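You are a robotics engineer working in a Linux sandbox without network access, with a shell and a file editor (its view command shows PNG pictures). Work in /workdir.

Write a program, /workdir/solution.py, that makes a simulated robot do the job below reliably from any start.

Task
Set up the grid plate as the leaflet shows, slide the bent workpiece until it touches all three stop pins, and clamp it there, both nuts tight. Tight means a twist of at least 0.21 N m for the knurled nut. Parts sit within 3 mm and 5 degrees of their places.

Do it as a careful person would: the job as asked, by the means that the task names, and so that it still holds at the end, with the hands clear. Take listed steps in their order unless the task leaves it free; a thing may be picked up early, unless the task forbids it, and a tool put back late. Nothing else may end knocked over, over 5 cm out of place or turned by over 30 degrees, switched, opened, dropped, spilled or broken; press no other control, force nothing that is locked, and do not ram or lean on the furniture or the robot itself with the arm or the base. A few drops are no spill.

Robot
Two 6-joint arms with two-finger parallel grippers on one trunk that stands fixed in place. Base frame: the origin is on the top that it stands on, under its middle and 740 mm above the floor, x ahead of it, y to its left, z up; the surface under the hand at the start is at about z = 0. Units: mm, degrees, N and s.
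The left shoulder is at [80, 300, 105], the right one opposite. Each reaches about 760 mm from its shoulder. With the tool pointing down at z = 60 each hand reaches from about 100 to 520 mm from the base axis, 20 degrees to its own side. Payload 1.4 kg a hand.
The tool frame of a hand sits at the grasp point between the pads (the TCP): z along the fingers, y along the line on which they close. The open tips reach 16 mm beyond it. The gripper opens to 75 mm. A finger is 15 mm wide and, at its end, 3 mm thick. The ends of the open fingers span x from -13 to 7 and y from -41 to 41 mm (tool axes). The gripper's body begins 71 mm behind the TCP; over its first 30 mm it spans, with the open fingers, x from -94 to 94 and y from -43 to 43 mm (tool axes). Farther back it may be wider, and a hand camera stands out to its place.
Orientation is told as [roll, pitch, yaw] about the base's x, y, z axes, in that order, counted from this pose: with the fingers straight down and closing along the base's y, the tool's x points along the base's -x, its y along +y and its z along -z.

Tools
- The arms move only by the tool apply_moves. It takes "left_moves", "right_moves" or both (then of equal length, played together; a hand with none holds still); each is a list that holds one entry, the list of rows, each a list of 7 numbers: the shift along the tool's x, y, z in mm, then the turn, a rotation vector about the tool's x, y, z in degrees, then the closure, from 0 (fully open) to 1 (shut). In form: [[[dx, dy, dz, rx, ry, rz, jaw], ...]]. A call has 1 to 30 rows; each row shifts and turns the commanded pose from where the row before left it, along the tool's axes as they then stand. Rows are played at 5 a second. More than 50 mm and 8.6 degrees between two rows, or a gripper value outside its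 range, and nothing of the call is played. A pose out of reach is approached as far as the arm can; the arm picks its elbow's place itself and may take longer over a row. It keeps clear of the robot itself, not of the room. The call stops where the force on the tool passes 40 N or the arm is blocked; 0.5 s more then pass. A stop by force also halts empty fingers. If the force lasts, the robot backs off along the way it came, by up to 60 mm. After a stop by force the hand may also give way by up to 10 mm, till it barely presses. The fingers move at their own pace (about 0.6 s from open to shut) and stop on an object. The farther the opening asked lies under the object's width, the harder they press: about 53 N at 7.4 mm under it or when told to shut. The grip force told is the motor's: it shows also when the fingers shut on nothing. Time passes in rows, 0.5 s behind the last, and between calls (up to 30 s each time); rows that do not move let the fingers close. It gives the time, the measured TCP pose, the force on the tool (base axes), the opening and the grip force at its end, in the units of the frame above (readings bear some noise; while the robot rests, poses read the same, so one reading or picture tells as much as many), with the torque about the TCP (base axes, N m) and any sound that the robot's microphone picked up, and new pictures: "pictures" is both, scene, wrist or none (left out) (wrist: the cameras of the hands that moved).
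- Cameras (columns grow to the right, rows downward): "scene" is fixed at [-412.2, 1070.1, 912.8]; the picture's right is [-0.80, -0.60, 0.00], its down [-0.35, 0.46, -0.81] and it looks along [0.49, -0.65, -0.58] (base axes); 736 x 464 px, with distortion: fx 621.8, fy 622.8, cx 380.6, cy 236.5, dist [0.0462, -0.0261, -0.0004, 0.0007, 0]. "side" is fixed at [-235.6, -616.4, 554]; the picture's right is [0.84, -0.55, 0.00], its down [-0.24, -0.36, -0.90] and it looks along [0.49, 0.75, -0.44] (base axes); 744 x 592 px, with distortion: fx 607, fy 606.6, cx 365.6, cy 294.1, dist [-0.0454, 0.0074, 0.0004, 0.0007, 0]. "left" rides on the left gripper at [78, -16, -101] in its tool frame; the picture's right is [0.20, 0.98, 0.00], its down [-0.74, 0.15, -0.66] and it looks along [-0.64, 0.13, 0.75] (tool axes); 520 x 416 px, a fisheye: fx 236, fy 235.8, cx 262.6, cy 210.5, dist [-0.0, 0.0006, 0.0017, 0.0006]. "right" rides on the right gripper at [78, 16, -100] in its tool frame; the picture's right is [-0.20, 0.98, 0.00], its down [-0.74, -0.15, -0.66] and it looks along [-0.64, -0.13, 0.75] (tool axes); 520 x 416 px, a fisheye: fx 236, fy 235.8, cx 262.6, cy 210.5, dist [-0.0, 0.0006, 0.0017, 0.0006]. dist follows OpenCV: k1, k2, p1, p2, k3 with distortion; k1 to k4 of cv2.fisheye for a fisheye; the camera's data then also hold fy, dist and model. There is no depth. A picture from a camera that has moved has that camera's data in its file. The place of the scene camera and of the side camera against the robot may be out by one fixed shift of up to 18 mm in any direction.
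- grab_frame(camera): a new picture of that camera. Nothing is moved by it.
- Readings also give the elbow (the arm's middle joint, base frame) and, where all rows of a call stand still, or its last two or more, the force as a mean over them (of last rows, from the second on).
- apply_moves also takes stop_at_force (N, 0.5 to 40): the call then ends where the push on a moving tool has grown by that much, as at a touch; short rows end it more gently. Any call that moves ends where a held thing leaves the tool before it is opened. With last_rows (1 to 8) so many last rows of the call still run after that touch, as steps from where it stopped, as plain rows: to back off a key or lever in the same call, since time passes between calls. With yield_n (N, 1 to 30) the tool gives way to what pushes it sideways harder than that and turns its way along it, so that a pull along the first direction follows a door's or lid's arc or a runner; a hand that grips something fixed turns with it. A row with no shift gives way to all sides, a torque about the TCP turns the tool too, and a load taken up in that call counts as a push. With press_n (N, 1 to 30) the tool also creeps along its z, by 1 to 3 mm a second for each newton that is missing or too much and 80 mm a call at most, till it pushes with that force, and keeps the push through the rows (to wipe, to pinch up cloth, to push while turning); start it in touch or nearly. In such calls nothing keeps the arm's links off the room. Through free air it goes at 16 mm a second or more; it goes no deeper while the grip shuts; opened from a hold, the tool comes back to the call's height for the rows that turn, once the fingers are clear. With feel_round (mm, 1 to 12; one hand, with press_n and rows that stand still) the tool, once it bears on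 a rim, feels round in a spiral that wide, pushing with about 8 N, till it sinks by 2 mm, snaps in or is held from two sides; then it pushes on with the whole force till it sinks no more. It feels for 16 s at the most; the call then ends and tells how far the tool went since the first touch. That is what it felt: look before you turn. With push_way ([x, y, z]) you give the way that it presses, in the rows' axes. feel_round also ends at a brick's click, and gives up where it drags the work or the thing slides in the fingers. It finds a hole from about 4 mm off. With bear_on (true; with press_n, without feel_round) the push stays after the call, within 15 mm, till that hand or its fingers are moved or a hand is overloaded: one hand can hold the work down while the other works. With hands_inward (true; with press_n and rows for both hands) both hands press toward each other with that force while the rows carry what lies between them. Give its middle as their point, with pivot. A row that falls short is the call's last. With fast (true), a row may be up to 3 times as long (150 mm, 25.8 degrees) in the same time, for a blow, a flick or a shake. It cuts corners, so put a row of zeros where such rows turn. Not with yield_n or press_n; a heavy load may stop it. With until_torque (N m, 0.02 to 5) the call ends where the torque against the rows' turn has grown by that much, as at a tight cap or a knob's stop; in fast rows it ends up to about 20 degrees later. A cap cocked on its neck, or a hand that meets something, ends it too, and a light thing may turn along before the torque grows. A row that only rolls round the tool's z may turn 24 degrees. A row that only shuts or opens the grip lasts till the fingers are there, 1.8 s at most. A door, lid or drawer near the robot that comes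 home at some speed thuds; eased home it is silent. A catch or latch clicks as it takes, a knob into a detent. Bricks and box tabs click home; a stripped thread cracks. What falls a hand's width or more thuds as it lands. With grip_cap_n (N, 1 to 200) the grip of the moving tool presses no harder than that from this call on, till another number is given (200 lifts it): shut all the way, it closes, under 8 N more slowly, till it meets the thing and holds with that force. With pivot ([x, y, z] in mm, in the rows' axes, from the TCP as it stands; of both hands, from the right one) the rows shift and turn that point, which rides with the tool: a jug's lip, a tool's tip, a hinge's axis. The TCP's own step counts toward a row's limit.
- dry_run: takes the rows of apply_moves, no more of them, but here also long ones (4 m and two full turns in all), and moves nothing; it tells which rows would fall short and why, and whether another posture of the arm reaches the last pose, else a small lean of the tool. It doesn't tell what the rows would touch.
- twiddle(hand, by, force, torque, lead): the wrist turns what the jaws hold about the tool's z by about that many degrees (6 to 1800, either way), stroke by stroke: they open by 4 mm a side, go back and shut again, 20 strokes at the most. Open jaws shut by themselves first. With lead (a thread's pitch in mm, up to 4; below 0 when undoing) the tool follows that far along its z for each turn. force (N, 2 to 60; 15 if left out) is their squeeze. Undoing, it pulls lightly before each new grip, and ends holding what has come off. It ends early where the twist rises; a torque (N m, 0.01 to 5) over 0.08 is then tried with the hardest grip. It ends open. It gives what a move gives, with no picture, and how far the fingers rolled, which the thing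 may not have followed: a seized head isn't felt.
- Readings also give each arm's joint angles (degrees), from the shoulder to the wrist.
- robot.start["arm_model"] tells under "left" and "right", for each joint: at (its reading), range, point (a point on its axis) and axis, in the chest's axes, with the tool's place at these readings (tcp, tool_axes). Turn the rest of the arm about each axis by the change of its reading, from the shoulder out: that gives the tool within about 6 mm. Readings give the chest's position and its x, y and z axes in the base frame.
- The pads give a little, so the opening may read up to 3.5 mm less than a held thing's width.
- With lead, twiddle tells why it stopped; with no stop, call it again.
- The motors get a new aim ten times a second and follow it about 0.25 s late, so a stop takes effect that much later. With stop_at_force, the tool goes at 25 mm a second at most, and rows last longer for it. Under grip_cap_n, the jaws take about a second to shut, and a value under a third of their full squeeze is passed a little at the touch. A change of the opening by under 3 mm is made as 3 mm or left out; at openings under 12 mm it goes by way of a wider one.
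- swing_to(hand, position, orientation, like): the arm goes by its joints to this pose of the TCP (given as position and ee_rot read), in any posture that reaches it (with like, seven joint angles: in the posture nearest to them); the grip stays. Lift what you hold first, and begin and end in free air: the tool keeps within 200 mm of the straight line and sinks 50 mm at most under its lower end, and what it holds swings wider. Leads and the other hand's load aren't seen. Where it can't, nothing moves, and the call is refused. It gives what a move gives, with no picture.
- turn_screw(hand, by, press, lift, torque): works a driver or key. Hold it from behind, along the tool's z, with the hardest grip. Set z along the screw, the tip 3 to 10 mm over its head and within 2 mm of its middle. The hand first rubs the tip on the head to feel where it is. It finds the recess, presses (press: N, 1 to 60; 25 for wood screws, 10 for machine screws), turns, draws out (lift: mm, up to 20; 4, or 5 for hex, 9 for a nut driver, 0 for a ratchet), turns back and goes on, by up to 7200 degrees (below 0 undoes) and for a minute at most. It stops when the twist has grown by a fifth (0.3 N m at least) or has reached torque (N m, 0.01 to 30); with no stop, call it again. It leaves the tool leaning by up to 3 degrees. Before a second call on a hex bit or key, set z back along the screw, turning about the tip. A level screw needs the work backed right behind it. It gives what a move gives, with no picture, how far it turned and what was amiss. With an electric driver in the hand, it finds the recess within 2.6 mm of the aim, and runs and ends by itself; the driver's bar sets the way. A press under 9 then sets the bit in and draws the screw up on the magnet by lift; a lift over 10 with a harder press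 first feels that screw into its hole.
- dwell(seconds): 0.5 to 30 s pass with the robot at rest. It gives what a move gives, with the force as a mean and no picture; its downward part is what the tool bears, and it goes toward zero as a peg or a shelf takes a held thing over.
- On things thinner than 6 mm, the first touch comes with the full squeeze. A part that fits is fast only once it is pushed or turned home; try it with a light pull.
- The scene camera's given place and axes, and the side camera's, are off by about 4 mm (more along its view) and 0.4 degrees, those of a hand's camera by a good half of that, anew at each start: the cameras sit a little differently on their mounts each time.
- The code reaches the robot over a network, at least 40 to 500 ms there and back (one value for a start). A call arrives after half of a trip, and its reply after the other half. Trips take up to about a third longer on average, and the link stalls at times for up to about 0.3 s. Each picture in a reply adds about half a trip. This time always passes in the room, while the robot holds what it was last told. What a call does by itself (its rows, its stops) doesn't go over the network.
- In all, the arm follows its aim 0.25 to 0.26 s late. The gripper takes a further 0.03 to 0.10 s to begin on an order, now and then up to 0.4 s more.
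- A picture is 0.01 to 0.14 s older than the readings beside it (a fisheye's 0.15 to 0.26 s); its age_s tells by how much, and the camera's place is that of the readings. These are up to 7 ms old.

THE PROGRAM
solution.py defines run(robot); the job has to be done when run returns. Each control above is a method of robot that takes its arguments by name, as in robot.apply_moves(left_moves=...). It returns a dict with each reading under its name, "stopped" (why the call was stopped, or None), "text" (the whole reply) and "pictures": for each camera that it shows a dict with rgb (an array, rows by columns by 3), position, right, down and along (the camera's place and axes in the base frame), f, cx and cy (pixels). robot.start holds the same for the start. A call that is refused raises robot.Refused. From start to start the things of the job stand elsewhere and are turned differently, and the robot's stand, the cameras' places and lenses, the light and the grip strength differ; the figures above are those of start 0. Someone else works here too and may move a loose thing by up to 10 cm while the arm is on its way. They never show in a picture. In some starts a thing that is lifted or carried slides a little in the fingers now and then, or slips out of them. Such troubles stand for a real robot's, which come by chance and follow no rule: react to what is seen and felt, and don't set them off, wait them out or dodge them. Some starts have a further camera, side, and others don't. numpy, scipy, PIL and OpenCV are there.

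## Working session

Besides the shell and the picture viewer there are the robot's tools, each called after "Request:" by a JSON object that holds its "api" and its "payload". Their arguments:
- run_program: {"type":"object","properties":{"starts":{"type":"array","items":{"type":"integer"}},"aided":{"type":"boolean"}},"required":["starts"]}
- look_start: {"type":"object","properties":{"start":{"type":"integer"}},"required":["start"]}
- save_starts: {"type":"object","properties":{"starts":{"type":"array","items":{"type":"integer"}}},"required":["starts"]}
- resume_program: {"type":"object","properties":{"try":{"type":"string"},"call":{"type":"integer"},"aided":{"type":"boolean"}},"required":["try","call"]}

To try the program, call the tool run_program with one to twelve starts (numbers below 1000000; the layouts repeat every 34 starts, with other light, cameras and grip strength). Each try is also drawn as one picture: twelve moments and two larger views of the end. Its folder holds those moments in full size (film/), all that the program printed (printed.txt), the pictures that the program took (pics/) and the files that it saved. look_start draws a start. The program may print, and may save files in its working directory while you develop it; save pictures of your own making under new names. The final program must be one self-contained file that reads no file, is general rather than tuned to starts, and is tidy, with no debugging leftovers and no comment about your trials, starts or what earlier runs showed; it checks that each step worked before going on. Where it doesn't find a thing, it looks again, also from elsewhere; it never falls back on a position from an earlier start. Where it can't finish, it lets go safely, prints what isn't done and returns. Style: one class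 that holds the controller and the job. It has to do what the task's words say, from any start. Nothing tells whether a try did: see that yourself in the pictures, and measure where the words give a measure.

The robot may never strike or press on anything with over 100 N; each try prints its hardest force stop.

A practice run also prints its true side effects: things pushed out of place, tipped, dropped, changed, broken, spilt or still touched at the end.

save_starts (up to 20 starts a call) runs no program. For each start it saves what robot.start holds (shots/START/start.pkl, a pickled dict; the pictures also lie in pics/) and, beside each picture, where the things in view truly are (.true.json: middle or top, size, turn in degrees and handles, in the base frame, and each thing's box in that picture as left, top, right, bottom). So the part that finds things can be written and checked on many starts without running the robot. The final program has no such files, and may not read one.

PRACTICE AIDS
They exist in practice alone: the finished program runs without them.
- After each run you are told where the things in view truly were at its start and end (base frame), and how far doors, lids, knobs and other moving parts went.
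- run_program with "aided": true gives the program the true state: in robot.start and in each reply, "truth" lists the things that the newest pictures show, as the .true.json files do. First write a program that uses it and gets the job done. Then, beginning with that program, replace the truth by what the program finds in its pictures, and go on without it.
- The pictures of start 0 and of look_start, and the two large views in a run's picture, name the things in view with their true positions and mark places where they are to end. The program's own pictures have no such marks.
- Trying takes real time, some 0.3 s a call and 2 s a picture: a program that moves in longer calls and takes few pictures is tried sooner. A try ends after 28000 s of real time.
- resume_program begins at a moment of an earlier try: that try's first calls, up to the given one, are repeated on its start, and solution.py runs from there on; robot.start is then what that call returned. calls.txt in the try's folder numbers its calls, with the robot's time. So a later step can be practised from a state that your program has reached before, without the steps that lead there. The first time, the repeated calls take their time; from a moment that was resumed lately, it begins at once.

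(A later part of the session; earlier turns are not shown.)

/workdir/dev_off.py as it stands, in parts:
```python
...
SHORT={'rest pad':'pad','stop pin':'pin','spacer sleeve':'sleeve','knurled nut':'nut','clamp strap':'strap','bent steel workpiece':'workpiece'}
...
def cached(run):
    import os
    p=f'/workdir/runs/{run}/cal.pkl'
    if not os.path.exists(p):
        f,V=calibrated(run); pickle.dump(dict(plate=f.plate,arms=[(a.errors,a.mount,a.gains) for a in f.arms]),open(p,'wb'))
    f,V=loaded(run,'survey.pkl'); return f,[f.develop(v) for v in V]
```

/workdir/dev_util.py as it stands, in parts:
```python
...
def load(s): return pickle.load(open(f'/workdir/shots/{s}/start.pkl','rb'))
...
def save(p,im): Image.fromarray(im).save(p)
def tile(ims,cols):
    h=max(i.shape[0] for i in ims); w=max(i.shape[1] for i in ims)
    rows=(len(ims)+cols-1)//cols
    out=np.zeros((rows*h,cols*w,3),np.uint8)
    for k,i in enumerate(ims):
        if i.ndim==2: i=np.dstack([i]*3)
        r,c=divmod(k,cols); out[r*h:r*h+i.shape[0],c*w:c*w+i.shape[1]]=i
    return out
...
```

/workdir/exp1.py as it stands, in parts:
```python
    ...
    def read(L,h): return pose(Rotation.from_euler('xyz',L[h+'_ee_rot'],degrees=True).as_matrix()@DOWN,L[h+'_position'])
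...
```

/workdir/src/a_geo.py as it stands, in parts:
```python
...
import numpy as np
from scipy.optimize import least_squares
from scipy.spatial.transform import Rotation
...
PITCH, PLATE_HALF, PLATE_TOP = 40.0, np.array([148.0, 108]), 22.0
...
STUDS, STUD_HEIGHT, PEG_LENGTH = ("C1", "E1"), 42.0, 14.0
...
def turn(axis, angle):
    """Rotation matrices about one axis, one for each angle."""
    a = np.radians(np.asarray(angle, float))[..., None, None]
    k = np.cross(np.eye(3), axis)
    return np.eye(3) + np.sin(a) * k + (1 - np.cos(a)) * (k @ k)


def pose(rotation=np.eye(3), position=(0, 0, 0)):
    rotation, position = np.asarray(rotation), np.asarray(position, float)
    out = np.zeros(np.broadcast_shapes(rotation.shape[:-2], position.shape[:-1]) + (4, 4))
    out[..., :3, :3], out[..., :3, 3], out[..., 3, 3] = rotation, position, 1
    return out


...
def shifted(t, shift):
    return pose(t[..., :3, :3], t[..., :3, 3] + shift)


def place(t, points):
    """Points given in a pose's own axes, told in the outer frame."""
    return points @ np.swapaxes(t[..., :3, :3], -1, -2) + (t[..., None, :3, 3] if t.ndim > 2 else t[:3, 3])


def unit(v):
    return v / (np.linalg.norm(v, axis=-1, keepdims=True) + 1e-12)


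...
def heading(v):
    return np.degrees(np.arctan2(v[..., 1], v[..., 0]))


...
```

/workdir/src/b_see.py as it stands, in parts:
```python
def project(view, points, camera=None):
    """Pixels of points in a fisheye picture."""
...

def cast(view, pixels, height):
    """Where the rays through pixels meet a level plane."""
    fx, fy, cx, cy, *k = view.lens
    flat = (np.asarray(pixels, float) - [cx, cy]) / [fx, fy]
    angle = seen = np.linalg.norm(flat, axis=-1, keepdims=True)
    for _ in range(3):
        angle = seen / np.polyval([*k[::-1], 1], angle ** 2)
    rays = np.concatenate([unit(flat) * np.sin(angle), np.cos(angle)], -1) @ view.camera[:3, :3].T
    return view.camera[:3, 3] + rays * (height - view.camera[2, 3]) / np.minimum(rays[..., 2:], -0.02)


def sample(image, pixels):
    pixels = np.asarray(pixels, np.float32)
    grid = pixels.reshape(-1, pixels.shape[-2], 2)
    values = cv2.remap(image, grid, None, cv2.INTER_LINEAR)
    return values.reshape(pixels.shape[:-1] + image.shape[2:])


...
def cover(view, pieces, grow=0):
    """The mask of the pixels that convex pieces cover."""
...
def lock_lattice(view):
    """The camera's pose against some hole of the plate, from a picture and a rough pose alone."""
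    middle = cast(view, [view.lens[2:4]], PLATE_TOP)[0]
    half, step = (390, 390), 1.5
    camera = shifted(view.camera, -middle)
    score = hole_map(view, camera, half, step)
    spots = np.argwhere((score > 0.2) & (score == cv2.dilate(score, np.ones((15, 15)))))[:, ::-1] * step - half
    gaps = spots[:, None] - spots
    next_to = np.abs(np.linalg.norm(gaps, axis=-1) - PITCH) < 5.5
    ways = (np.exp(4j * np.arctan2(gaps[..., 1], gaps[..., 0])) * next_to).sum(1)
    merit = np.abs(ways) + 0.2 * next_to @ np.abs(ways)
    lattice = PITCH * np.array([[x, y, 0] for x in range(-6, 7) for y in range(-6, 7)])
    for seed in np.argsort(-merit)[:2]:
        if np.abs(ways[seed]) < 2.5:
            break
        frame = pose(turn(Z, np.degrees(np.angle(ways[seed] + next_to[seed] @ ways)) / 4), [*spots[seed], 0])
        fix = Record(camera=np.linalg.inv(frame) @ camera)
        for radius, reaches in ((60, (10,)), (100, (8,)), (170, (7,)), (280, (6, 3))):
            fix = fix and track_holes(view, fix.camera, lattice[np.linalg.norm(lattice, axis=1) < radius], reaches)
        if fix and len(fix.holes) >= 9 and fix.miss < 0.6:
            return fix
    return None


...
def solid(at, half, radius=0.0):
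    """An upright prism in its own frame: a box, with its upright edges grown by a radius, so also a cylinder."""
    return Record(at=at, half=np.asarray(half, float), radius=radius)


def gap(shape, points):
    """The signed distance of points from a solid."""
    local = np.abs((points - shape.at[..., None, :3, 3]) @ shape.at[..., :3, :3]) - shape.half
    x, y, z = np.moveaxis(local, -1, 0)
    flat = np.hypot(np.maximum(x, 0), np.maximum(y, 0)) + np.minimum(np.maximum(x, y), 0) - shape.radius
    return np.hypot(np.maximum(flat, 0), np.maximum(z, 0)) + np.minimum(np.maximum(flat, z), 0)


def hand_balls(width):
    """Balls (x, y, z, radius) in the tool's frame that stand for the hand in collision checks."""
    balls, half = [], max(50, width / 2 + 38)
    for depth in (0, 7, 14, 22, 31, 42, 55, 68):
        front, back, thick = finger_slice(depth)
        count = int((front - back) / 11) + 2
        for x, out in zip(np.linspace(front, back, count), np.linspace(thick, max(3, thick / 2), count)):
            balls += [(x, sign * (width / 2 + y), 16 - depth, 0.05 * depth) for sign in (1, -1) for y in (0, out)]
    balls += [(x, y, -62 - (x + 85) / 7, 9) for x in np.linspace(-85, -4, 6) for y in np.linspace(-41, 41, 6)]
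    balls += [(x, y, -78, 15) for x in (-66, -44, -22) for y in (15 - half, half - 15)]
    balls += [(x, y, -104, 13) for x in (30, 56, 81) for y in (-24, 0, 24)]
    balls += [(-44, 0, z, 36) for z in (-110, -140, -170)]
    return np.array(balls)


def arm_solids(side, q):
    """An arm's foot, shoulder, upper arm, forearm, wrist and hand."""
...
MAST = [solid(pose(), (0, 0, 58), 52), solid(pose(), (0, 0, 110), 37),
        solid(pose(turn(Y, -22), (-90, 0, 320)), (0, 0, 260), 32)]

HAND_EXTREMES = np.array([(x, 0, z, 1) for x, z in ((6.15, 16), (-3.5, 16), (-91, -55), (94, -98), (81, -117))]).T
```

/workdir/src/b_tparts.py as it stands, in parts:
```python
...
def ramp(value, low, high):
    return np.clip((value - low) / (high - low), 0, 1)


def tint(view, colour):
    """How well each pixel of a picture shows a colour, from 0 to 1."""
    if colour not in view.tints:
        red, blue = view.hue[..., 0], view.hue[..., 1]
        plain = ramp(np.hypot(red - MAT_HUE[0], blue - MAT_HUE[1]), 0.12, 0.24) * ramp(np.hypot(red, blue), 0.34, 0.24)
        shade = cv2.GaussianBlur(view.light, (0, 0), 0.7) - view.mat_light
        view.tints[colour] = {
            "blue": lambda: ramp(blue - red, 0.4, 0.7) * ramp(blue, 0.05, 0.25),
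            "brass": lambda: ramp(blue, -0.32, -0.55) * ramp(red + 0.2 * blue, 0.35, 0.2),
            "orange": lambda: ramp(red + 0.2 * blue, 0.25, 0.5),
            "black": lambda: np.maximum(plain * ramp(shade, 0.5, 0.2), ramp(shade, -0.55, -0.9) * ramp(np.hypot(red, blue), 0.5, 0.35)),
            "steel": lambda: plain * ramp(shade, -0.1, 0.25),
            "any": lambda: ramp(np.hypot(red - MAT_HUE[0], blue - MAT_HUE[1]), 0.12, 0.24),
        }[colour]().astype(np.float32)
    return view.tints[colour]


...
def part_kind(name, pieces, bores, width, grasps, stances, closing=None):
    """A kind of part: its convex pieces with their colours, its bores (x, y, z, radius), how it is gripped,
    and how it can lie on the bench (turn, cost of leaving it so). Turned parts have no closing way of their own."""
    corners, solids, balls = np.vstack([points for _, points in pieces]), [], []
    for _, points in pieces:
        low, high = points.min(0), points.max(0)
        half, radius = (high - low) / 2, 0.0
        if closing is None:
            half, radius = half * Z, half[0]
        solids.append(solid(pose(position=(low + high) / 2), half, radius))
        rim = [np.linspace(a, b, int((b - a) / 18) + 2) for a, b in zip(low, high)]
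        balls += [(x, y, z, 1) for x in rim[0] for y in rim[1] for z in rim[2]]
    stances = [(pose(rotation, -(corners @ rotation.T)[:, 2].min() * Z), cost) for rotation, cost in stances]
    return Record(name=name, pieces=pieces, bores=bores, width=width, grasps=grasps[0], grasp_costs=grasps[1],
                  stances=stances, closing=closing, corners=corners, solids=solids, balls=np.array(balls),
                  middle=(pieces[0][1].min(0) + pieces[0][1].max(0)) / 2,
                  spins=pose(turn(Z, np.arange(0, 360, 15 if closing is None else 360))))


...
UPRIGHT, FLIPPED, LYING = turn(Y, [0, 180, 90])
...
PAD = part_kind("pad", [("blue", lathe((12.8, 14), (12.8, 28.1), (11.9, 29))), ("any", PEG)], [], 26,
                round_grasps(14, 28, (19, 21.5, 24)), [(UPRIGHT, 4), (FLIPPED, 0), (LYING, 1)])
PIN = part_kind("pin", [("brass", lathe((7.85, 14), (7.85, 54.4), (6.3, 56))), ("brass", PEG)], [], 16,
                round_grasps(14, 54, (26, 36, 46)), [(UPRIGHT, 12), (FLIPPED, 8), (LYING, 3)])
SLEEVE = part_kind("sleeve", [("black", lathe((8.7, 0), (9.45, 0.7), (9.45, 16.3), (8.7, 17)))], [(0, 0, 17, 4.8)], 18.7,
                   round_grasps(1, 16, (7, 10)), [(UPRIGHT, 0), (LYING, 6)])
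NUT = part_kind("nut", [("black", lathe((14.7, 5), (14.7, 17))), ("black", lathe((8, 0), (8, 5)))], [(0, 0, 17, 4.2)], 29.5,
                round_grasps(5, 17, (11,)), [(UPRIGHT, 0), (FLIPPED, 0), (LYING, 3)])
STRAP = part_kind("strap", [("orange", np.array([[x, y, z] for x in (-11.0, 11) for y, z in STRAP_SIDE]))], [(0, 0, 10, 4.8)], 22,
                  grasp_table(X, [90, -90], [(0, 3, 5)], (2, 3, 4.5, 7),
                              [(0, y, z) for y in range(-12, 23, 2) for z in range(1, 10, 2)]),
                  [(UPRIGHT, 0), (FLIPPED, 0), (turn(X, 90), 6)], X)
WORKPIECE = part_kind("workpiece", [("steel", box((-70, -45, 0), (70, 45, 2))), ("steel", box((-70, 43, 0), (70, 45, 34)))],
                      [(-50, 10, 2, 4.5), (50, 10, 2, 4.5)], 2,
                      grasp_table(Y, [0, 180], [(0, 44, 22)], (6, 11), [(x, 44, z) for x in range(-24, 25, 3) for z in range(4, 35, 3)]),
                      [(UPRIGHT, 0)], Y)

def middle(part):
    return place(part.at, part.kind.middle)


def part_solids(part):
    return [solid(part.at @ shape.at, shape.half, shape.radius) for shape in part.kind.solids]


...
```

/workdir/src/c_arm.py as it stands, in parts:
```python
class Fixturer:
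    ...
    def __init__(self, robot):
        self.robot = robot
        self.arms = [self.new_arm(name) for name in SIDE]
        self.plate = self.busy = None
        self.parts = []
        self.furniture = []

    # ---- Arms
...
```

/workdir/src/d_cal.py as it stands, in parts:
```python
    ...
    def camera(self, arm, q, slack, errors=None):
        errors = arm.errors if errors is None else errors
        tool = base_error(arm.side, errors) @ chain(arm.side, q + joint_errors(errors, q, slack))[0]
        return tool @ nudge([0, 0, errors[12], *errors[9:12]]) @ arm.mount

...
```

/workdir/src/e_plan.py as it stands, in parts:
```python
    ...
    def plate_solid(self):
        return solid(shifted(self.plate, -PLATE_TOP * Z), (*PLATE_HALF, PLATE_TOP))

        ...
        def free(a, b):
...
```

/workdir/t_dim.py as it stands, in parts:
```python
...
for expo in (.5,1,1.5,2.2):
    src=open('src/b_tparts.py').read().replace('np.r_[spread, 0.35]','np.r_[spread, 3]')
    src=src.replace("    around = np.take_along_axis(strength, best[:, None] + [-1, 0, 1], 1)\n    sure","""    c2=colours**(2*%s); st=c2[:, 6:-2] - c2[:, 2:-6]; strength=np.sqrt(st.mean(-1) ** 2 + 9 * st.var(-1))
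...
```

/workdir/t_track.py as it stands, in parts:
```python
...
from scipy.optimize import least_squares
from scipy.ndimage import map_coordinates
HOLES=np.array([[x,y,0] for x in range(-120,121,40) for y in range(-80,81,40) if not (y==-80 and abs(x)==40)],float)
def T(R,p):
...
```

View /workdir/tmp/a.png

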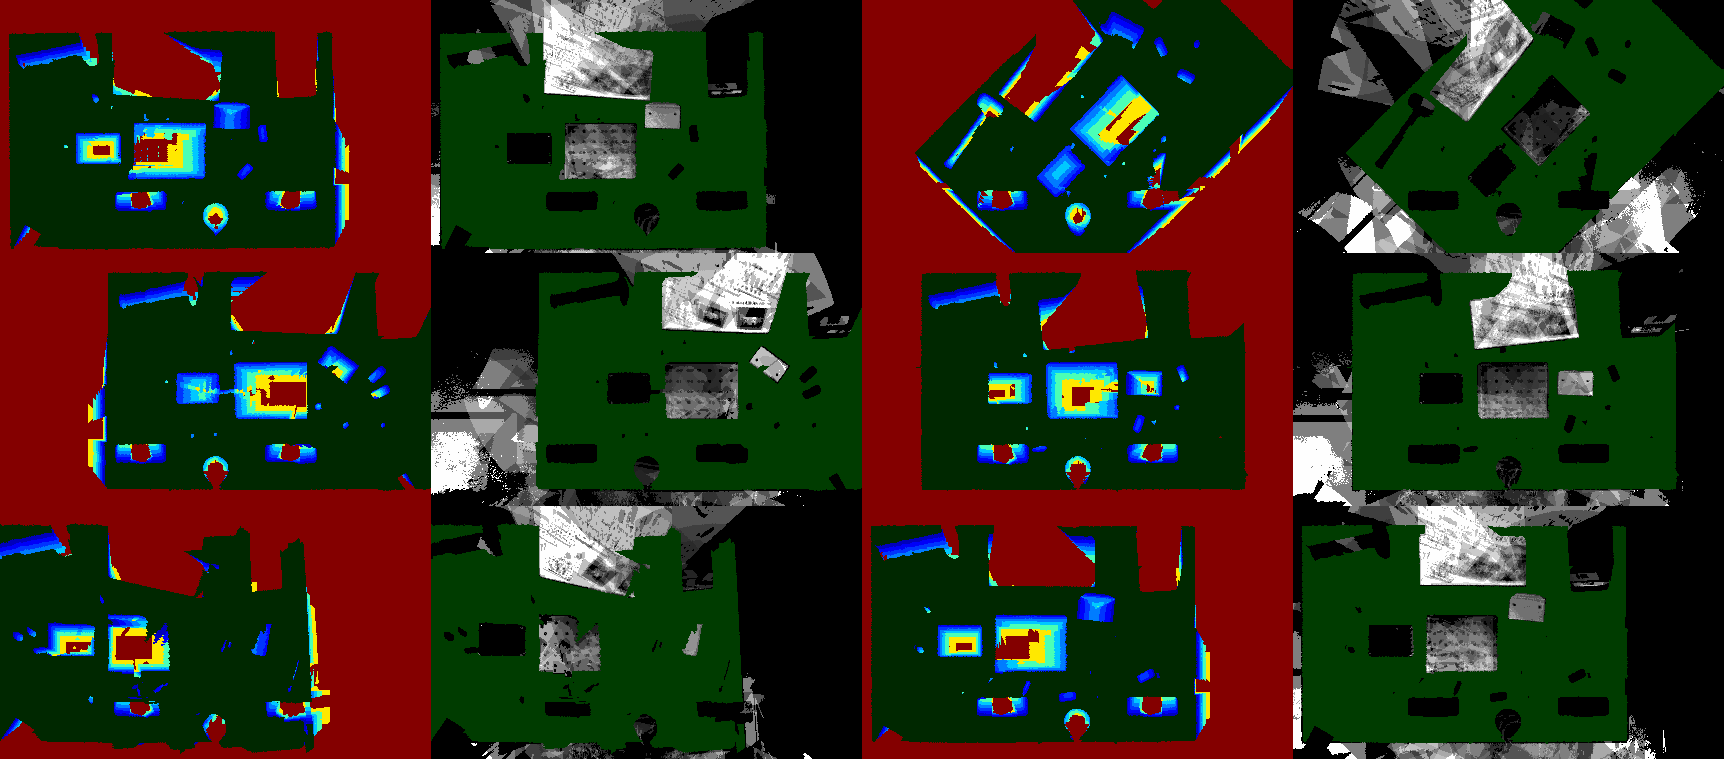

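```bash
cd /workdir && python - <<'E'
def sub(path,a,b):
    s=open(path).read(); assert s.count(a)==1,(path,a,s.count(a)); open(path,'w').write(s.replace(a,b))
p='src/b_see.py'
sub(p,'''def cast(view, pixels, height):
    """Where the rays through pixels meet a level plane."""
''','''def rays(view, pixels):
''')
sub(p,'''    rays = np.concatenate([unit(flat) * np.sin(angle), np.cos(angle)], -1) @ view.camera[:3, :3].T
    return view.camera[:3, 3] + rays * (height - view.camera[2, 3]) / np.minimum(rays[..., 2:], -0.02)
''','''    return np.concatenate([unit(flat) * np.sin(angle), np.cos(angle)], -1) @ view.camera[:3, :3].T


def cast(view, ways, height):
    """Where lines of sight meet a level plane."""
    return view.camera[:3, 3] + ways * (height - view.camera[2, 3]) / np.minimum(ways[..., 2:], -0.02 * np.abs(ways).max())
''')
sub(p,"cast(view, [view.lens[2:4]], PLATE_TOP)[0]","cast(view, view.camera[:3, 2], PLATE_TOP)")
sub(p,'''    """The signed distance of points from a solid."""
''','''    """The signed distance of points from a solid, or from a patch of the bench map with its height."""
    if hasattr(shape, "distances"):
        flat, z = on_map(shape.distances, points), points[..., 2] - shape.height
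        return np.hypot(np.maximum(flat, 0), np.maximum(z, 0)) + np.minimum(np.maximum(flat, z), 0)
''')
sub(p,'''def hand_balls(''','''def shade_of(view, shapes):
    """The mask of the pixels that look at solids."""
    height, width = view.rgb.shape[:2]
    ways, hit = rays(view, np.stack(np.meshgrid(np.arange(2, width, 4), np.arange(2, height, 4)), -1)), False
    for shape in shapes:
        eye, half = (view.camera[:3, 3] - shape.at[:3, 3]) @ shape.at[:3, :3], shape.half + shape.radius * (X + Y)
        ends = np.array([-half - eye, half - eye])[:, None, None] / (ways @ shape.at[:3, :3] + 1e-9)
        enter, leave = ends.min(0).max(-1), ends.max(0).min(-1)
        hit = hit | (enter > 0) & (enter < leave)
    return cv2.resize(hit.view(np.uint8), (width, height), interpolation=cv2.INTER_NEAREST) > 0


def hand_balls(''')
p='src/b_tparts.py'
sub(p,'''"steel": lambda: plain * ramp(shade, -0.1, 0.25),''','''"steel": lambda: plain,
            "white": lambda: plain * ramp(shade, 0.3, 0.7),
            "mat": lambda: cv2.erode(view.mat.view(np.uint8), np.ones((2, 2))),''')
sub(p,"[(UPRIGHT, 12), (FLIPPED, 8), (LYING, 3)]","[(UPRIGHT, 12), (LYING, 3)]")
sub(p,'''def middle(part):''','''KINDS = (WORKPIECE, PAD, PIN, STRAP, NUT, SLEEVE)


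def middle(part):''')
sub(p,'''                  middle=(pieces[0]''','''                  colour=pieces[0][0], size=np.linalg.norm(np.ptp(corners, axis=0)),
                  middle=(pieces[0]''')
E
cat > src/b_umap.py <<'E'


CELL, MAP_LOW, MAP_HIGH = 4.0, np.array([-160.0, -900]), np.array([880.0, 900])
CELLS = np.stack(np.broadcast_arrays(np.arange(MAP_LOW[0], MAP_HIGH[0], CELL),
                                     np.arange(MAP_LOW[1], MAP_HIGH[1], CELL)[:, None], 0.0), -1)
LEVELS = (5, 24)
LEAFLET_HALF, LEAFLET_LEAN, RACK_HALF = 210.0, 32.0, np.array([84.0, 60, 23])
CLUTTER_HEIGHT, BIN_HEIGHT = 62.0, 130.0


def disc(radius):
    return cv2.getStructuringElement(cv2.MORPH_ELLIPSE, (2 * round(radius / CELL) + 1,) * 2)


def on_map(layer, points):
    cell = np.clip((points[..., :2] - MAP_LOW) / CELL, 0, np.array(layer.shape[::-1]) - 1)
    return map_coordinates(layer, [cell[..., 1], cell[..., 0]], order=1)


def overhead(views, cells, colours):
    """For each colour, how much the pictures show it at each cell on average, and how much they do at the most."""
    total, most, weight = np.zeros((2, len(colours), *cells.shape[:2]), np.float32), 0, 1e-3
    for view in views:
        pixels, sight = project(view, cells), cells - view.camera[:3, 3]
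        distance = np.linalg.norm(sight, axis=-1)
        seen = (sample(view.free.view(np.uint8), pixels) > 0) & (sight[..., 2] < -0.33 * distance)
        shown = seen * np.array([sample(tint(view, colour), pixels) for colour in colours])
        total[0] += shown * (300 / distance) ** 2
        total[1], weight = np.maximum(total[1], shown), weight + seen * (300 / distance) ** 2
    return dict(zip(colours, total[0] / weight)), dict(zip(colours, total[1]))


def best_fit(terms, spots, headings):
    """The level pose, of those at spots with headings, at which patterns of points meet the highest values on maps."""
    poses = pose(turn(Z, headings), spots[:, None]).reshape(-1, 4, 4)
    scores = sum(on_map(layer.astype(np.float32), place(poses, points)).mean(1) for layer, points in terms) / len(terms)
    return poses[scores.argmax()], scores.max()


def dots(xs, ys):
    return np.array([[x, y, 0.0] for x in xs for y in ys])


def find_leaflet(clear, white):
    """The leaflet on its stand: a white face that leans back from a straight foot with free bench before and beside it."""
    soft = cv2.GaussianBlur(clear.astype(np.float32), (0, 0), 6)
    behind = cv2.blur(white * ~clear, (25, 25)) > 0.1
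    edge = ~clear & (cv2.dilate(clear.view(np.uint8), disc(4)) > 0) & behind & (np.abs(soft - 0.5) < 0.15)
    if not edge.any():
        return []
    back = heading(-np.stack(np.gradient(soft)[::-1], -1)[edge])
    along = np.linspace(-200, 200, 21)
    terms = [(clear, dots((-3, -7), along)), (~clear, dots((2, 6), along)), (white, dots((20, 60, 100), along[::2])),
             (clear, dots((10, 25), (-222, -216, 216, 222)))]
    foot, score = best_fit(terms, CELLS[edge], back[:, None] + np.arange(-4, 5))
    face = solid(foot @ pose(turn(Y, LEAFLET_LEAN)) @ pose(position=(56, 0, 160)), (60, LEAFLET_HALF + 6, 165))
    return [face] if score > 0.7 else []


def find_rack(taken, black):
    """The low black block beside the plate."""
    heart = cv2.erode((taken & (black > 0.4)).view(np.uint8), disc(44)) > 0
    heart &= cv2.blur(taken.astype(np.float32), (70, 70)) < 0.55
    if not heart.any():
        return []
    rim = np.array([[x, y, 0] for x in np.linspace(-1, 1, 9) for y in np.linspace(-1, 1, 7) if max(abs(x), abs(y)) == 1])
    terms = [(layer, rim * (RACK_HALF + side * step)) for layer, side in ((taken, -1), (~taken, 1)) for step in (2, 6)]
    at, score = best_fit(terms, CELLS[heart][:3000], np.arange(0, 180, 3)[None])
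    return [solid(at, RACK_HALF)] if score > 0.75 else []


def patch(mask, height):
    """Cells of the bench map that things of at most some height stand on."""
    outside, inside = (cv2.distanceTransform(m.view(np.uint8), cv2.DIST_L2, 5) for m in (~mask, mask))
    return Record(distances=CELL * np.minimum(outside - inside - 1, 500), height=height)


def silhouettes(view, kind, at, centre, step, half):
    """A part's silhouette on a level grid round a centre: that of its own colour, and that of its other pieces."""
    masks, eye = np.zeros((2, 2 * half + 1, 2 * half + 1), np.float32), view.camera[:3, 3]
    pieces = [(colour, place(at, corners) - eye) for colour, corners in kind.pieces]
    for colour, ways in sorted(pieces, key=lambda piece: -np.linalg.norm(piece[1].mean(0))):
        ring = cv2.convexHull((8 * ((cast(view, ways, centre[2]) - centre)[:, :2] / step + half)).astype(np.int32))
        for mask, own in zip(masks, (True, False)):
            cv2.fillConvexPoly(mask, ring, float((colour == kind.colour) == own), cv2.LINE_4, 3)
    return masks


def match(views, kind, centre, trials, slack=13):
    """Shifts each trial pose over the bench to where its silhouette covers the part's colour best. Gives scores up to 1."""
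    step, half = max(kind.size / 55, 1.0), 44
    span = step * np.arange(-half - slack, half + slack + 1)
    grid = centre + np.stack(np.broadcast_arrays(span, span[:, None], 0.0), -1)
    layers, out = [], []
    for view in views:
        pixels = project(view, grid)
        seen = sample(view.free.astype(np.float32), pixels)
        layers.append(np.dstack([seen * sample(tint(view, colour), pixels) for colour in (kind.colour, "any")] + [seen]))
    for at in trials:
        gain, shown = 0, 0.15
        for view, layer in zip(views, layers):
            own, rest = silhouettes(view, kind, at, centre, step, half)
            ring, area = cv2.dilate(own, np.ones((11, 11))) - own, own.sum() + rest.sum() + 1
            fit = cv2.matchTemplate(layer, np.dstack([2 * own - ring, 1.5 * rest, -own - 0.5 * rest]), cv2.TM_CCORR) / area
            gain = gain + (fit + cv2.dilate(fit, np.ones((5, 5)))) / 2
            shown = shown + (layer[slack:-slack, slack:-slack, 2] * (own + rest)).sum() / area
        row, column = np.unravel_index(gain.argmax(), gain.shape)
        out.append((gain.max() / max(shown, 0.8), shifted(at, step * np.array([column - slack, row - slack, 0]))))
    return out
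E
cat > src/f_find.py <<'E'

    # ---- Finding things

    def bare(self, view, but=None):
        """A picture without the robot, the leaflet and the parts that are known."""
        shapes = MAST + self.leaflet
        for arm, q in view.others:
            shapes += arm_solids(arm.side, q + arm.errors[:6])[:3 if arm is view.arm else None]
        pieces = [place(part.at, corners) for part in self.parts if part is not but and part.at is not None
                  for _, corners in part.kind.pieces]
        return Record(**{**vars(view), "free": view.free & ~shade_of(view, shapes) & ~cover(view, pieces, 3)})

    def floors(self, kind, point):
        """The heights that a part near a point could rest on."""
        point = point * (X + Y) + 10 * Z
        tops = [0.0] if gap(self.plate_solid(), point[None])[0] > -9 else []
        if min(gap(shape, point[None])[0] for shape in self.rack + [self.plate_solid()]) < 8:
            tops.append(PLATE_TOP)
        for part in self.parts:
            if part.at is not None and part.kind is not kind and np.linalg.norm((middle(part) - point)[:2]) < part.kind.size / 2:
                tops.append(place(part.at, part.kind.pieces[0][1])[:, 2].max())
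        return tops

    def trials(self, kind, point, leaning):
        """Poses that a part near a point may have, each with a handicap for being unlikely."""
        turns = [(stance[:3, :3], 0.02 * bool(k)) for k, (stance, _) in enumerate(kind.stances)]
        if leaning:
            axes = [Y] if kind.closing is None else [X, -X, Y, -Y]
            turns += [(turn(axis, tilt), 0.06) for axis in axes for tilt in ((30, 50, 70, 110, 135) if kind.closing is None else (20,))]
        out = []
        for rotation, handicap in turns:
            even = kind.closing is None and abs(rotation[2, 2]) > 0.99
            for turned in turn(Z, np.arange(0, 360, 360 if even else 15)) @ rotation:
                at = pose(turned, (point - turned @ kind.middle) * (X + Y) - (kind.corners @ turned[2]).min() * Z)
                out += [(shifted(at, top * Z), handicap) for top in self.floors(kind, point)]
        if kind in (PAD, PIN) and gap(self.plate_solid(), point[None] * (X + Y))[0] <= 0:
            out.append((pose(position=point * (X + Y) + (PLATE_TOP - PEG_LENGTH) * Z), -0.02))
        return out

    def explain(self, views, kinds, point, leaning=False):
        """The kinds and poses that explain what the pictures show at a point, as records with a score, best first."""
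        def worth(view):
            sight = point - view.camera[:3, 3]
            around = project(view, point + dots((-0.4, 0, 0.4), (-0.4, 0, 0.4)) * kinds[0].size)
            return sample(view.free.astype(np.float32), around).mean() ** 2 * np.maximum(-sight[2], 0) / np.linalg.norm(sight) ** 2.5

        views = sorted(views, key=worth, reverse=True)[:4]
        views = [view for view in views if worth(view) >= 0.3 * worth(views[0])]
        out = []
        for kind in kinds:
            poses, handicaps = zip(*self.trials(kind, point, leaning))
            out += [Record(kind=kind, at=at, grip=None, score=score - handicap)
                    for (score, at), handicap in zip(match(views, kind, point, poses), handicaps)]
        return sorted(out, key=lambda guess: -guess.score)

    def spots(self, views, colours, cells):
        """For each colour, the points at which the pictures agree on a patch of it, the clearest first."""
        out = {colour: [] for colour in colours}
        for level in LEVELS:
            points = cells + level * Z
            mean, _ = overhead(views, points, colours)
            room = np.min([gap(shape, points) for shape in FEET + self.leaflet], 0) > 8
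            room &= np.min([np.hypot(points[..., 0] - 60, points[..., 1] - 300 * side) for side in (1, -1)], 0) < 760
            for colour in colours:
                size = 9.0 if colour == "steel" else 1.3
                allowed = room & (np.min([gap(shape, points) for shape in self.rack], 0, initial=9) > 0) if colour == "black" else room
                peak = cv2.GaussianBlur(mean[colour], (0, 0), size) - cv2.GaussianBlur(mean[colour], (0, 0), 4 * size)
                found = allowed & (peak > 0.2) & (peak == cv2.dilate(peak, disc(6 * size)))
                out[colour] += zip(peak[found], points[found])
        return {colour: [point for _, point in sorted(found, key=lambda entry: -entry[0])] for colour, found in out.items()}

    def recognise(self, views, kinds, cells=CELLS, but=None):
        """Parts of some kinds that the pictures show and that are not known yet, best first."""
        views, found = [self.bare(view, but) for view in views], []
        for colour, points in self.spots(views, list(dict.fromkeys(kind.colour for kind in kinds)), cells).items():
            tried, alike = [], [kind for kind in kinds if kind.colour == colour]
            for point in points[:24]:
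                if all(np.linalg.norm((point - other)[:2]) > 12 for other in tried):
                    guess = self.explain(views, alike, point)[0]
                    if 0.1 < guess.score < 0.5 and colour != "black":
                        guess = self.explain(views, alike, middle(guess), True)[0]
                    tried += [point, middle(guess)]
                    found.append(guess)
        kept = []
        for guess in sorted(found, key=lambda guess: -guess.score):
            if guess.score > 0.2 and all(gap(shape, middle(guess)[None])[0] > 8 for other in kept for shape in part_solids(other)):
                kept.append(guess)
        return kept

    def map_bench(self, views):
        """Finds where the bench is clear, the leaflet, the rack and the bin."""
        (mean, most), (_, higher) = (overhead(views, CELLS + level * Z, ("mat", "white", "black", "brass")) for level in LEVELS)
        self.clear = (most["mat"] > 0) & (higher["mat"] > 0)
        known = np.min([gap(shape, CELLS + Z) for shape in FEET + [self.plate_solid()]], 0) < 8
        self.leaflet = find_leaflet((most["mat"] > 0) | known, mean["white"])
        self.rack = find_rack((most["mat"] == 0) & ~known, mean["black"])
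        yellow = cv2.morphologyEx((mean["brass"] > 0.5).view(np.uint8), cv2.MORPH_OPEN, disc(32))
        self.bin = (cv2.dilate(yellow, disc(24)) > 0) & ~self.clear

    def map_clutter(self):
        """Takes all that is neither clear nor known for an obstacle."""
        rest = ~self.clear
        shapes = FEET + self.rack + [self.plate_solid()] + [shape for part in self.parts if part.at is not None for shape in part_solids(part)]
        known = np.min([gap(shape, CELLS[rest] + z * Z) for shape in shapes + self.leaflet for z in (1, 20)], 0) < 14
        self.known[rest] |= known
        rest = cv2.morphologyEx((rest & ~self.known).view(np.uint8), cv2.MORPH_OPEN, disc(4)) > 0
        self.furniture = self.leaflet + self.rack + [patch(rest, CLUTTER_HEIGHT), patch(self.bin, BIN_HEIGHT)]
E
python - <<'E'
def sub(path,a,b):
    s=open(path).read(); assert s.count(a)==1,(path,a,s.count(a)); open(path,'w').write(s.replace(a,b))
sub('/workdir/src/a_geo.py','from scipy.optimize','from scipy.ndimage import map_coordinates\nfrom scipy.optimize')
sub('/workdir/src/b_see.py','HAND_EXTREMES =','FEET = MAST[:1] + [solid(pose(position=(60, 300 * side, 0)), (38, 102, 3)) for side in (1, -1)]\nHAND_EXTREMES =')
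sub('/workdir/src/c_arm.py','''        self.parts = []
        self.furniture = []
''','''        self.parts, self.furniture, self.leaflet, self.rack = [], [], [], []
        self.clear, self.bin, self.known = np.zeros((3, *CELLS.shape[:2]), bool)
''')
E
cat >> dev_off.py <<'E'
def all_truth(s):
    T={}
    for c in ('scene','left','right','side'):
        try:
            for t in json.load(open(f'/workdir/shots/{s%34}/pics/000_{c}.true.json'))['things']: T[t['name'],tuple(t['centre'])]=t
        except FileNotFoundError: pass
    return list(T.values())
def draw_map(f):
    im=np.zeros((*f.clear.shape,3),np.uint8); im[f.clear]=(0,60,0); im[~f.clear]=(70,70,70)
    for s,c in zip(f.furniture[::-1],[(255,255,0),(200,80,80),(80,80,255),(255,255,255)]): im[gap(s,CELLS+12*Z)<0]=c
    for p in f.parts:
        for s in part_solids(p): im[np.min([gap(s,CELLS+z*Z) for z in range(1,60,6)],0)<1]=(255,0,255)
    return im.transpose(1,0,2)[::-1,::-1]
def judge(found,s):
    out=[]; T=[t for t in all_truth(s) if t['name'] in SHORT]; used=set()
    for t in T:
        c=[(np.linalg.norm(place(g.at,(g.kind.corners.min(0)+g.kind.corners.max(0))/2)-t['centre']),k) for k,g in enumerate(found) if g.kind.name==SHORT[t['name']]]
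        d,k=min(c,default=(999,0))
        if d>22: out.append(f"MISS:{SHORT[t['name']]}{t['centre']}"); continue
        g=found[k]; used.add(k); tilt=np.degrees(np.arccos(np.clip(g.at[2,2],-1,1))); dy=(heading(g.at[:3,0])-t['yaw']+180)%360-180
        out.append(f"{g.kind.name[:3]} {g.score:.2f}/{d:.0f}"+(f" TILT{tilt:.0f}vs{t['tilt']}" if abs(tilt-t['tilt'])>15 else '')+(f' YAW{dy:.0f}' if g.kind.closing is not None and abs(dy)>15 else ''))
    return ' '.join(out)+' || '+' '.join(f"{g.kind.name[:3]} {g.score:.2f}@{middle(g)[0]:.0f},{middle(g)[1]:.0f}" for k,g in enumerate(found) if k not in used)
E
cat > t_map.py <<'E'
exec(open('dev_off.py').read())
ims=[]
for s in (0,2,25,29,12):
    f,V=cached(f'009_start{s}'); t=time.time()
    f.map_bench(V); t1=time.time(); found=f.recognise(V,KINDS); t2=time.time(); f.parts=[g for g in found if g.score>.35]; f.map_clutter()
    print(s,f'{t1-t:.1f} {t2-t1:.1f} {time.time()-t2:.1f}s',len(f.leaflet),len(f.rack),judge(found,s)); ims.append(draw_map(f))
save('tmp/a.png',tile(ims,3))
E
python t_map.py
```

```text
0 2.3 29.9 1.6s 1 1 pad 0.75/4 pad 0.79/3 pad 0.82/4 pin 0.51/5 MISS:pin[181.0, 339.0, 28.0] pin 0.48/5 wor 0.88/4 sle 0.43/4 str 0.69/1 YAW-172 sle 0.23/2 str 0.78/3 nut 0.66/3 nut 0.64/3 || wor 1.04@42,871 wor 0.75@-120,-529 wor 0.74@779,536 wor 0.73@265,874 wor 0.72@280,450 wor 0.71@218,75 wor 0.70@502,-517 wor 0.64@-185,230 nut 0.62@-95,-798 wor 0.60@-182,136 wor 0.59@-182,-56 nut 0.57@91,-247 nut 0.55@-101,-727 wor 0.54@249,-546 nut 0.54@601,751 wor 0.54@-185,330 nut 0.53@-90,-701 nut 0.53@49,-220 wor 0.49@-160,536 nut 0.47@87,-350 nut 0.45@88,245 nut 0.45@49,353 nut 0.44@53,-350 nut 0.44@-145,819 nut 0.43@733,434 nut 0.35@605,701 pin 0.35@648,570 pin 0.34@634,677 pin 0.32@622,656 pin 0.26@631,611
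2 1.6 35.5 1.1s 1 1 pad 0.82/2 pad 0.80/2 pad 0.66/3 pin 0.53/1 pin 0.57/1 pin 0.44/2 wor 0.52/3 sle 0.38/2 str 0.66/1 sle 0.33/2 str 0.77/1 nut 0.63/1 nut 0.67/2 || wor 0.84@96,-814 wor 0.75@9,856 pin 0.73@-94,646 nut 0.67@-125,867 wor 0.63@179,38 wor 0.63@-163,280 nut 0.62@-65,743 wor 0.62@396,-222 wor 0.62@596,406 wor 0.61@-135,-314 wor 0.56@-166,279 str 0.55@-19,-355 wor 0.53@-140,405 wor 0.52@467,-940 wor 0.52@69,581 nut 0.51@93,247 wor 0.49@194,-646 str 0.49@-41,383 nut 0.43@92,351 nut 0.43@258,474 nut 0.42@92,-351 nut 0.40@219,501 pin 0.40@-41,604 nut 0.36@91,-243 pin 0.35@-16,568 wor 0.31@439,324 pin 0.22@291,448 pin 0.21@392,371
25 1.3 29.4 0.8s 1 1 pad 0.79/4 pad 0.79/4 pad 0.77/3 pin 0.45/3 pin 0.61/2 pin 0.44/4 wor 0.69/4 sle 0.31/3 str 0.71/3 sle 0.26/4 TILT90vs0 str 0.67/4 nut 0.76/3 nut 0.68/3 || wor 0.77@-135,-510 wor 0.75@301,50 wor 0.66@364,-300 wor 0.62@-135,57 wor 0.62@44,811 wor 0.61@344,-208 wor 0.60@113,-912 nut 0.60@-97,-714 wor 0.59@-135,-100 str 0.59@358,-632 wor 0.57@470,-915 wor 0.55@510,477 nut 0.53@-103,-735 wor 0.53@364,503 wor 0.49@-27,517 nut 0.48@89,-243 nut 0.48@669,297 nut 0.48@91,247 nut 0.47@659,345 wor 0.44@291,485 pin 0.41@524,-670 pin 0.38@649,370 pin 0.37@662,258 pin 0.33@692,246 pin 0.33@553,-658 nut 0.30@781,-572 nut 0.30@-89,-693 sle 0.29@-97,-842 pin 0.27@526,-713 pin 0.27@676,148 sle 0.22@18,-879
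29 1.3 26.8 1.1s 1 1 pad 0.81/3 pad 0.81/2 pad 0.79/5 pin 0.57/2 pin 0.58/4 pin 0.53/3 wor 0.86/2 sle 0.53/2 str 0.66/3 sle 0.52/4 str 0.72/6 YAW-175 nut 0.69/3 nut 0.73/3 || wor 0.86@-132,-551 wor 0.77@328,252 wor 0.71@-138,344 nut 0.65@44,-218 wor 0.64@72,698 wor 0.63@-138,81 wor 0.60@272,76 wor 0.58@343,-85 wor 0.58@-163,-325 wor 0.57@-172,-52 wor 0.57@128,-717 wor 0.57@508,-717 nut 0.51@654,546 wor 0.50@-26,-922 nut 0.50@49,352 nut 0.49@53,-351 nut 0.47@85,-235 nut 0.46@87,352 nut 0.46@-42,-729 nut 0.45@90,-352 nut 0.44@83,239 nut 0.44@663,500 pin 0.41@632,-689 pin 0.39@662,457 pin 0.37@527,-512 pin 0.36@530,-558 pin 0.35@711,349 pin 0.35@688,350 pin 0.35@689,466 pin 0.34@527,-476 pin 0.32@564,-615 nut 0.28@382,633
12 2.1 26.0 1.0s 1 1 pad 0.64/13 TILT90vs0 pad 0.72/2 pad 0.41/2 pin 0.45/3 pin 0.51/1 pin 0.57/3 wor 0.81/2 sle 0.44/2 str 0.65/3 sle 0.45/2 str 0.73/2 nut 0.71/2 nut 0.67/2 || wor 1.08@60,871 wor 0.78@345,76 wor 0.78@-132,-416 wor 0.77@-135,535 wor 0.71@305,453 wor 0.65@-132,-220 wor 0.64@512,-519 nut 0.64@-125,-762 wor 0.63@-135,102 nut 0.62@-79,-641 nut 0.61@59,-239 wor 0.60@-132,-103 nut 0.58@796,377 nut 0.58@87,-242 wor 0.57@-135,339 wor 0.55@272,-517 wor 0.52@260,874 nut 0.49@51,351 nut 0.49@54,223 nut 0.47@658,752 nut 0.47@90,243 pin 0.42@525,-275 nut 0.42@91,-352 pin 0.38@527,-344 pin 0.37@675,668 pin 0.35@706,572 pin 0.34@694,677 nut 0.27@657,697 nut 0.24@166,-327
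```

```bash
cd /workdir && ls && wc -l src/*
```

```text
build.py
dev_log.py
dev_off.py
dev_util.py
exp1.py
exp2.py
exp3.py
exp4.py
exp5.py
exp6.py
exp_base.py
kin.py
pics
runs
shots
show.py
solution.py
src
start0
t_body.py
t_chk.py
t_close.py
t_close2.py
t_col.py
t_dim.py
t_fing.py
t_fing2.py
t_geo.py
t_grip.py
t_holes.py
t_lag.py
t_lag2.py
t_lay.py
t_leaf.py
t_lock.py
t_map.py
t_model.py
t_model2.py
t_model3.py
t_model4.py
t_model5.py
t_plan.py
t_pnp.py
t_rob.py
t_steps.py
t_survey.py
t_track.py
tmp
  170 src/a_geo.py
  219 src/b_see.py
  222 src/b_tparts.py
  109 src/b_umap.py
  133 src/c_arm.py
  116 src/d_cal.py
  115 src/e_plan.py
  107 src/f_find.py
  101 src/f_grasp.py
  114 src/g_act.py
 1406 total
```

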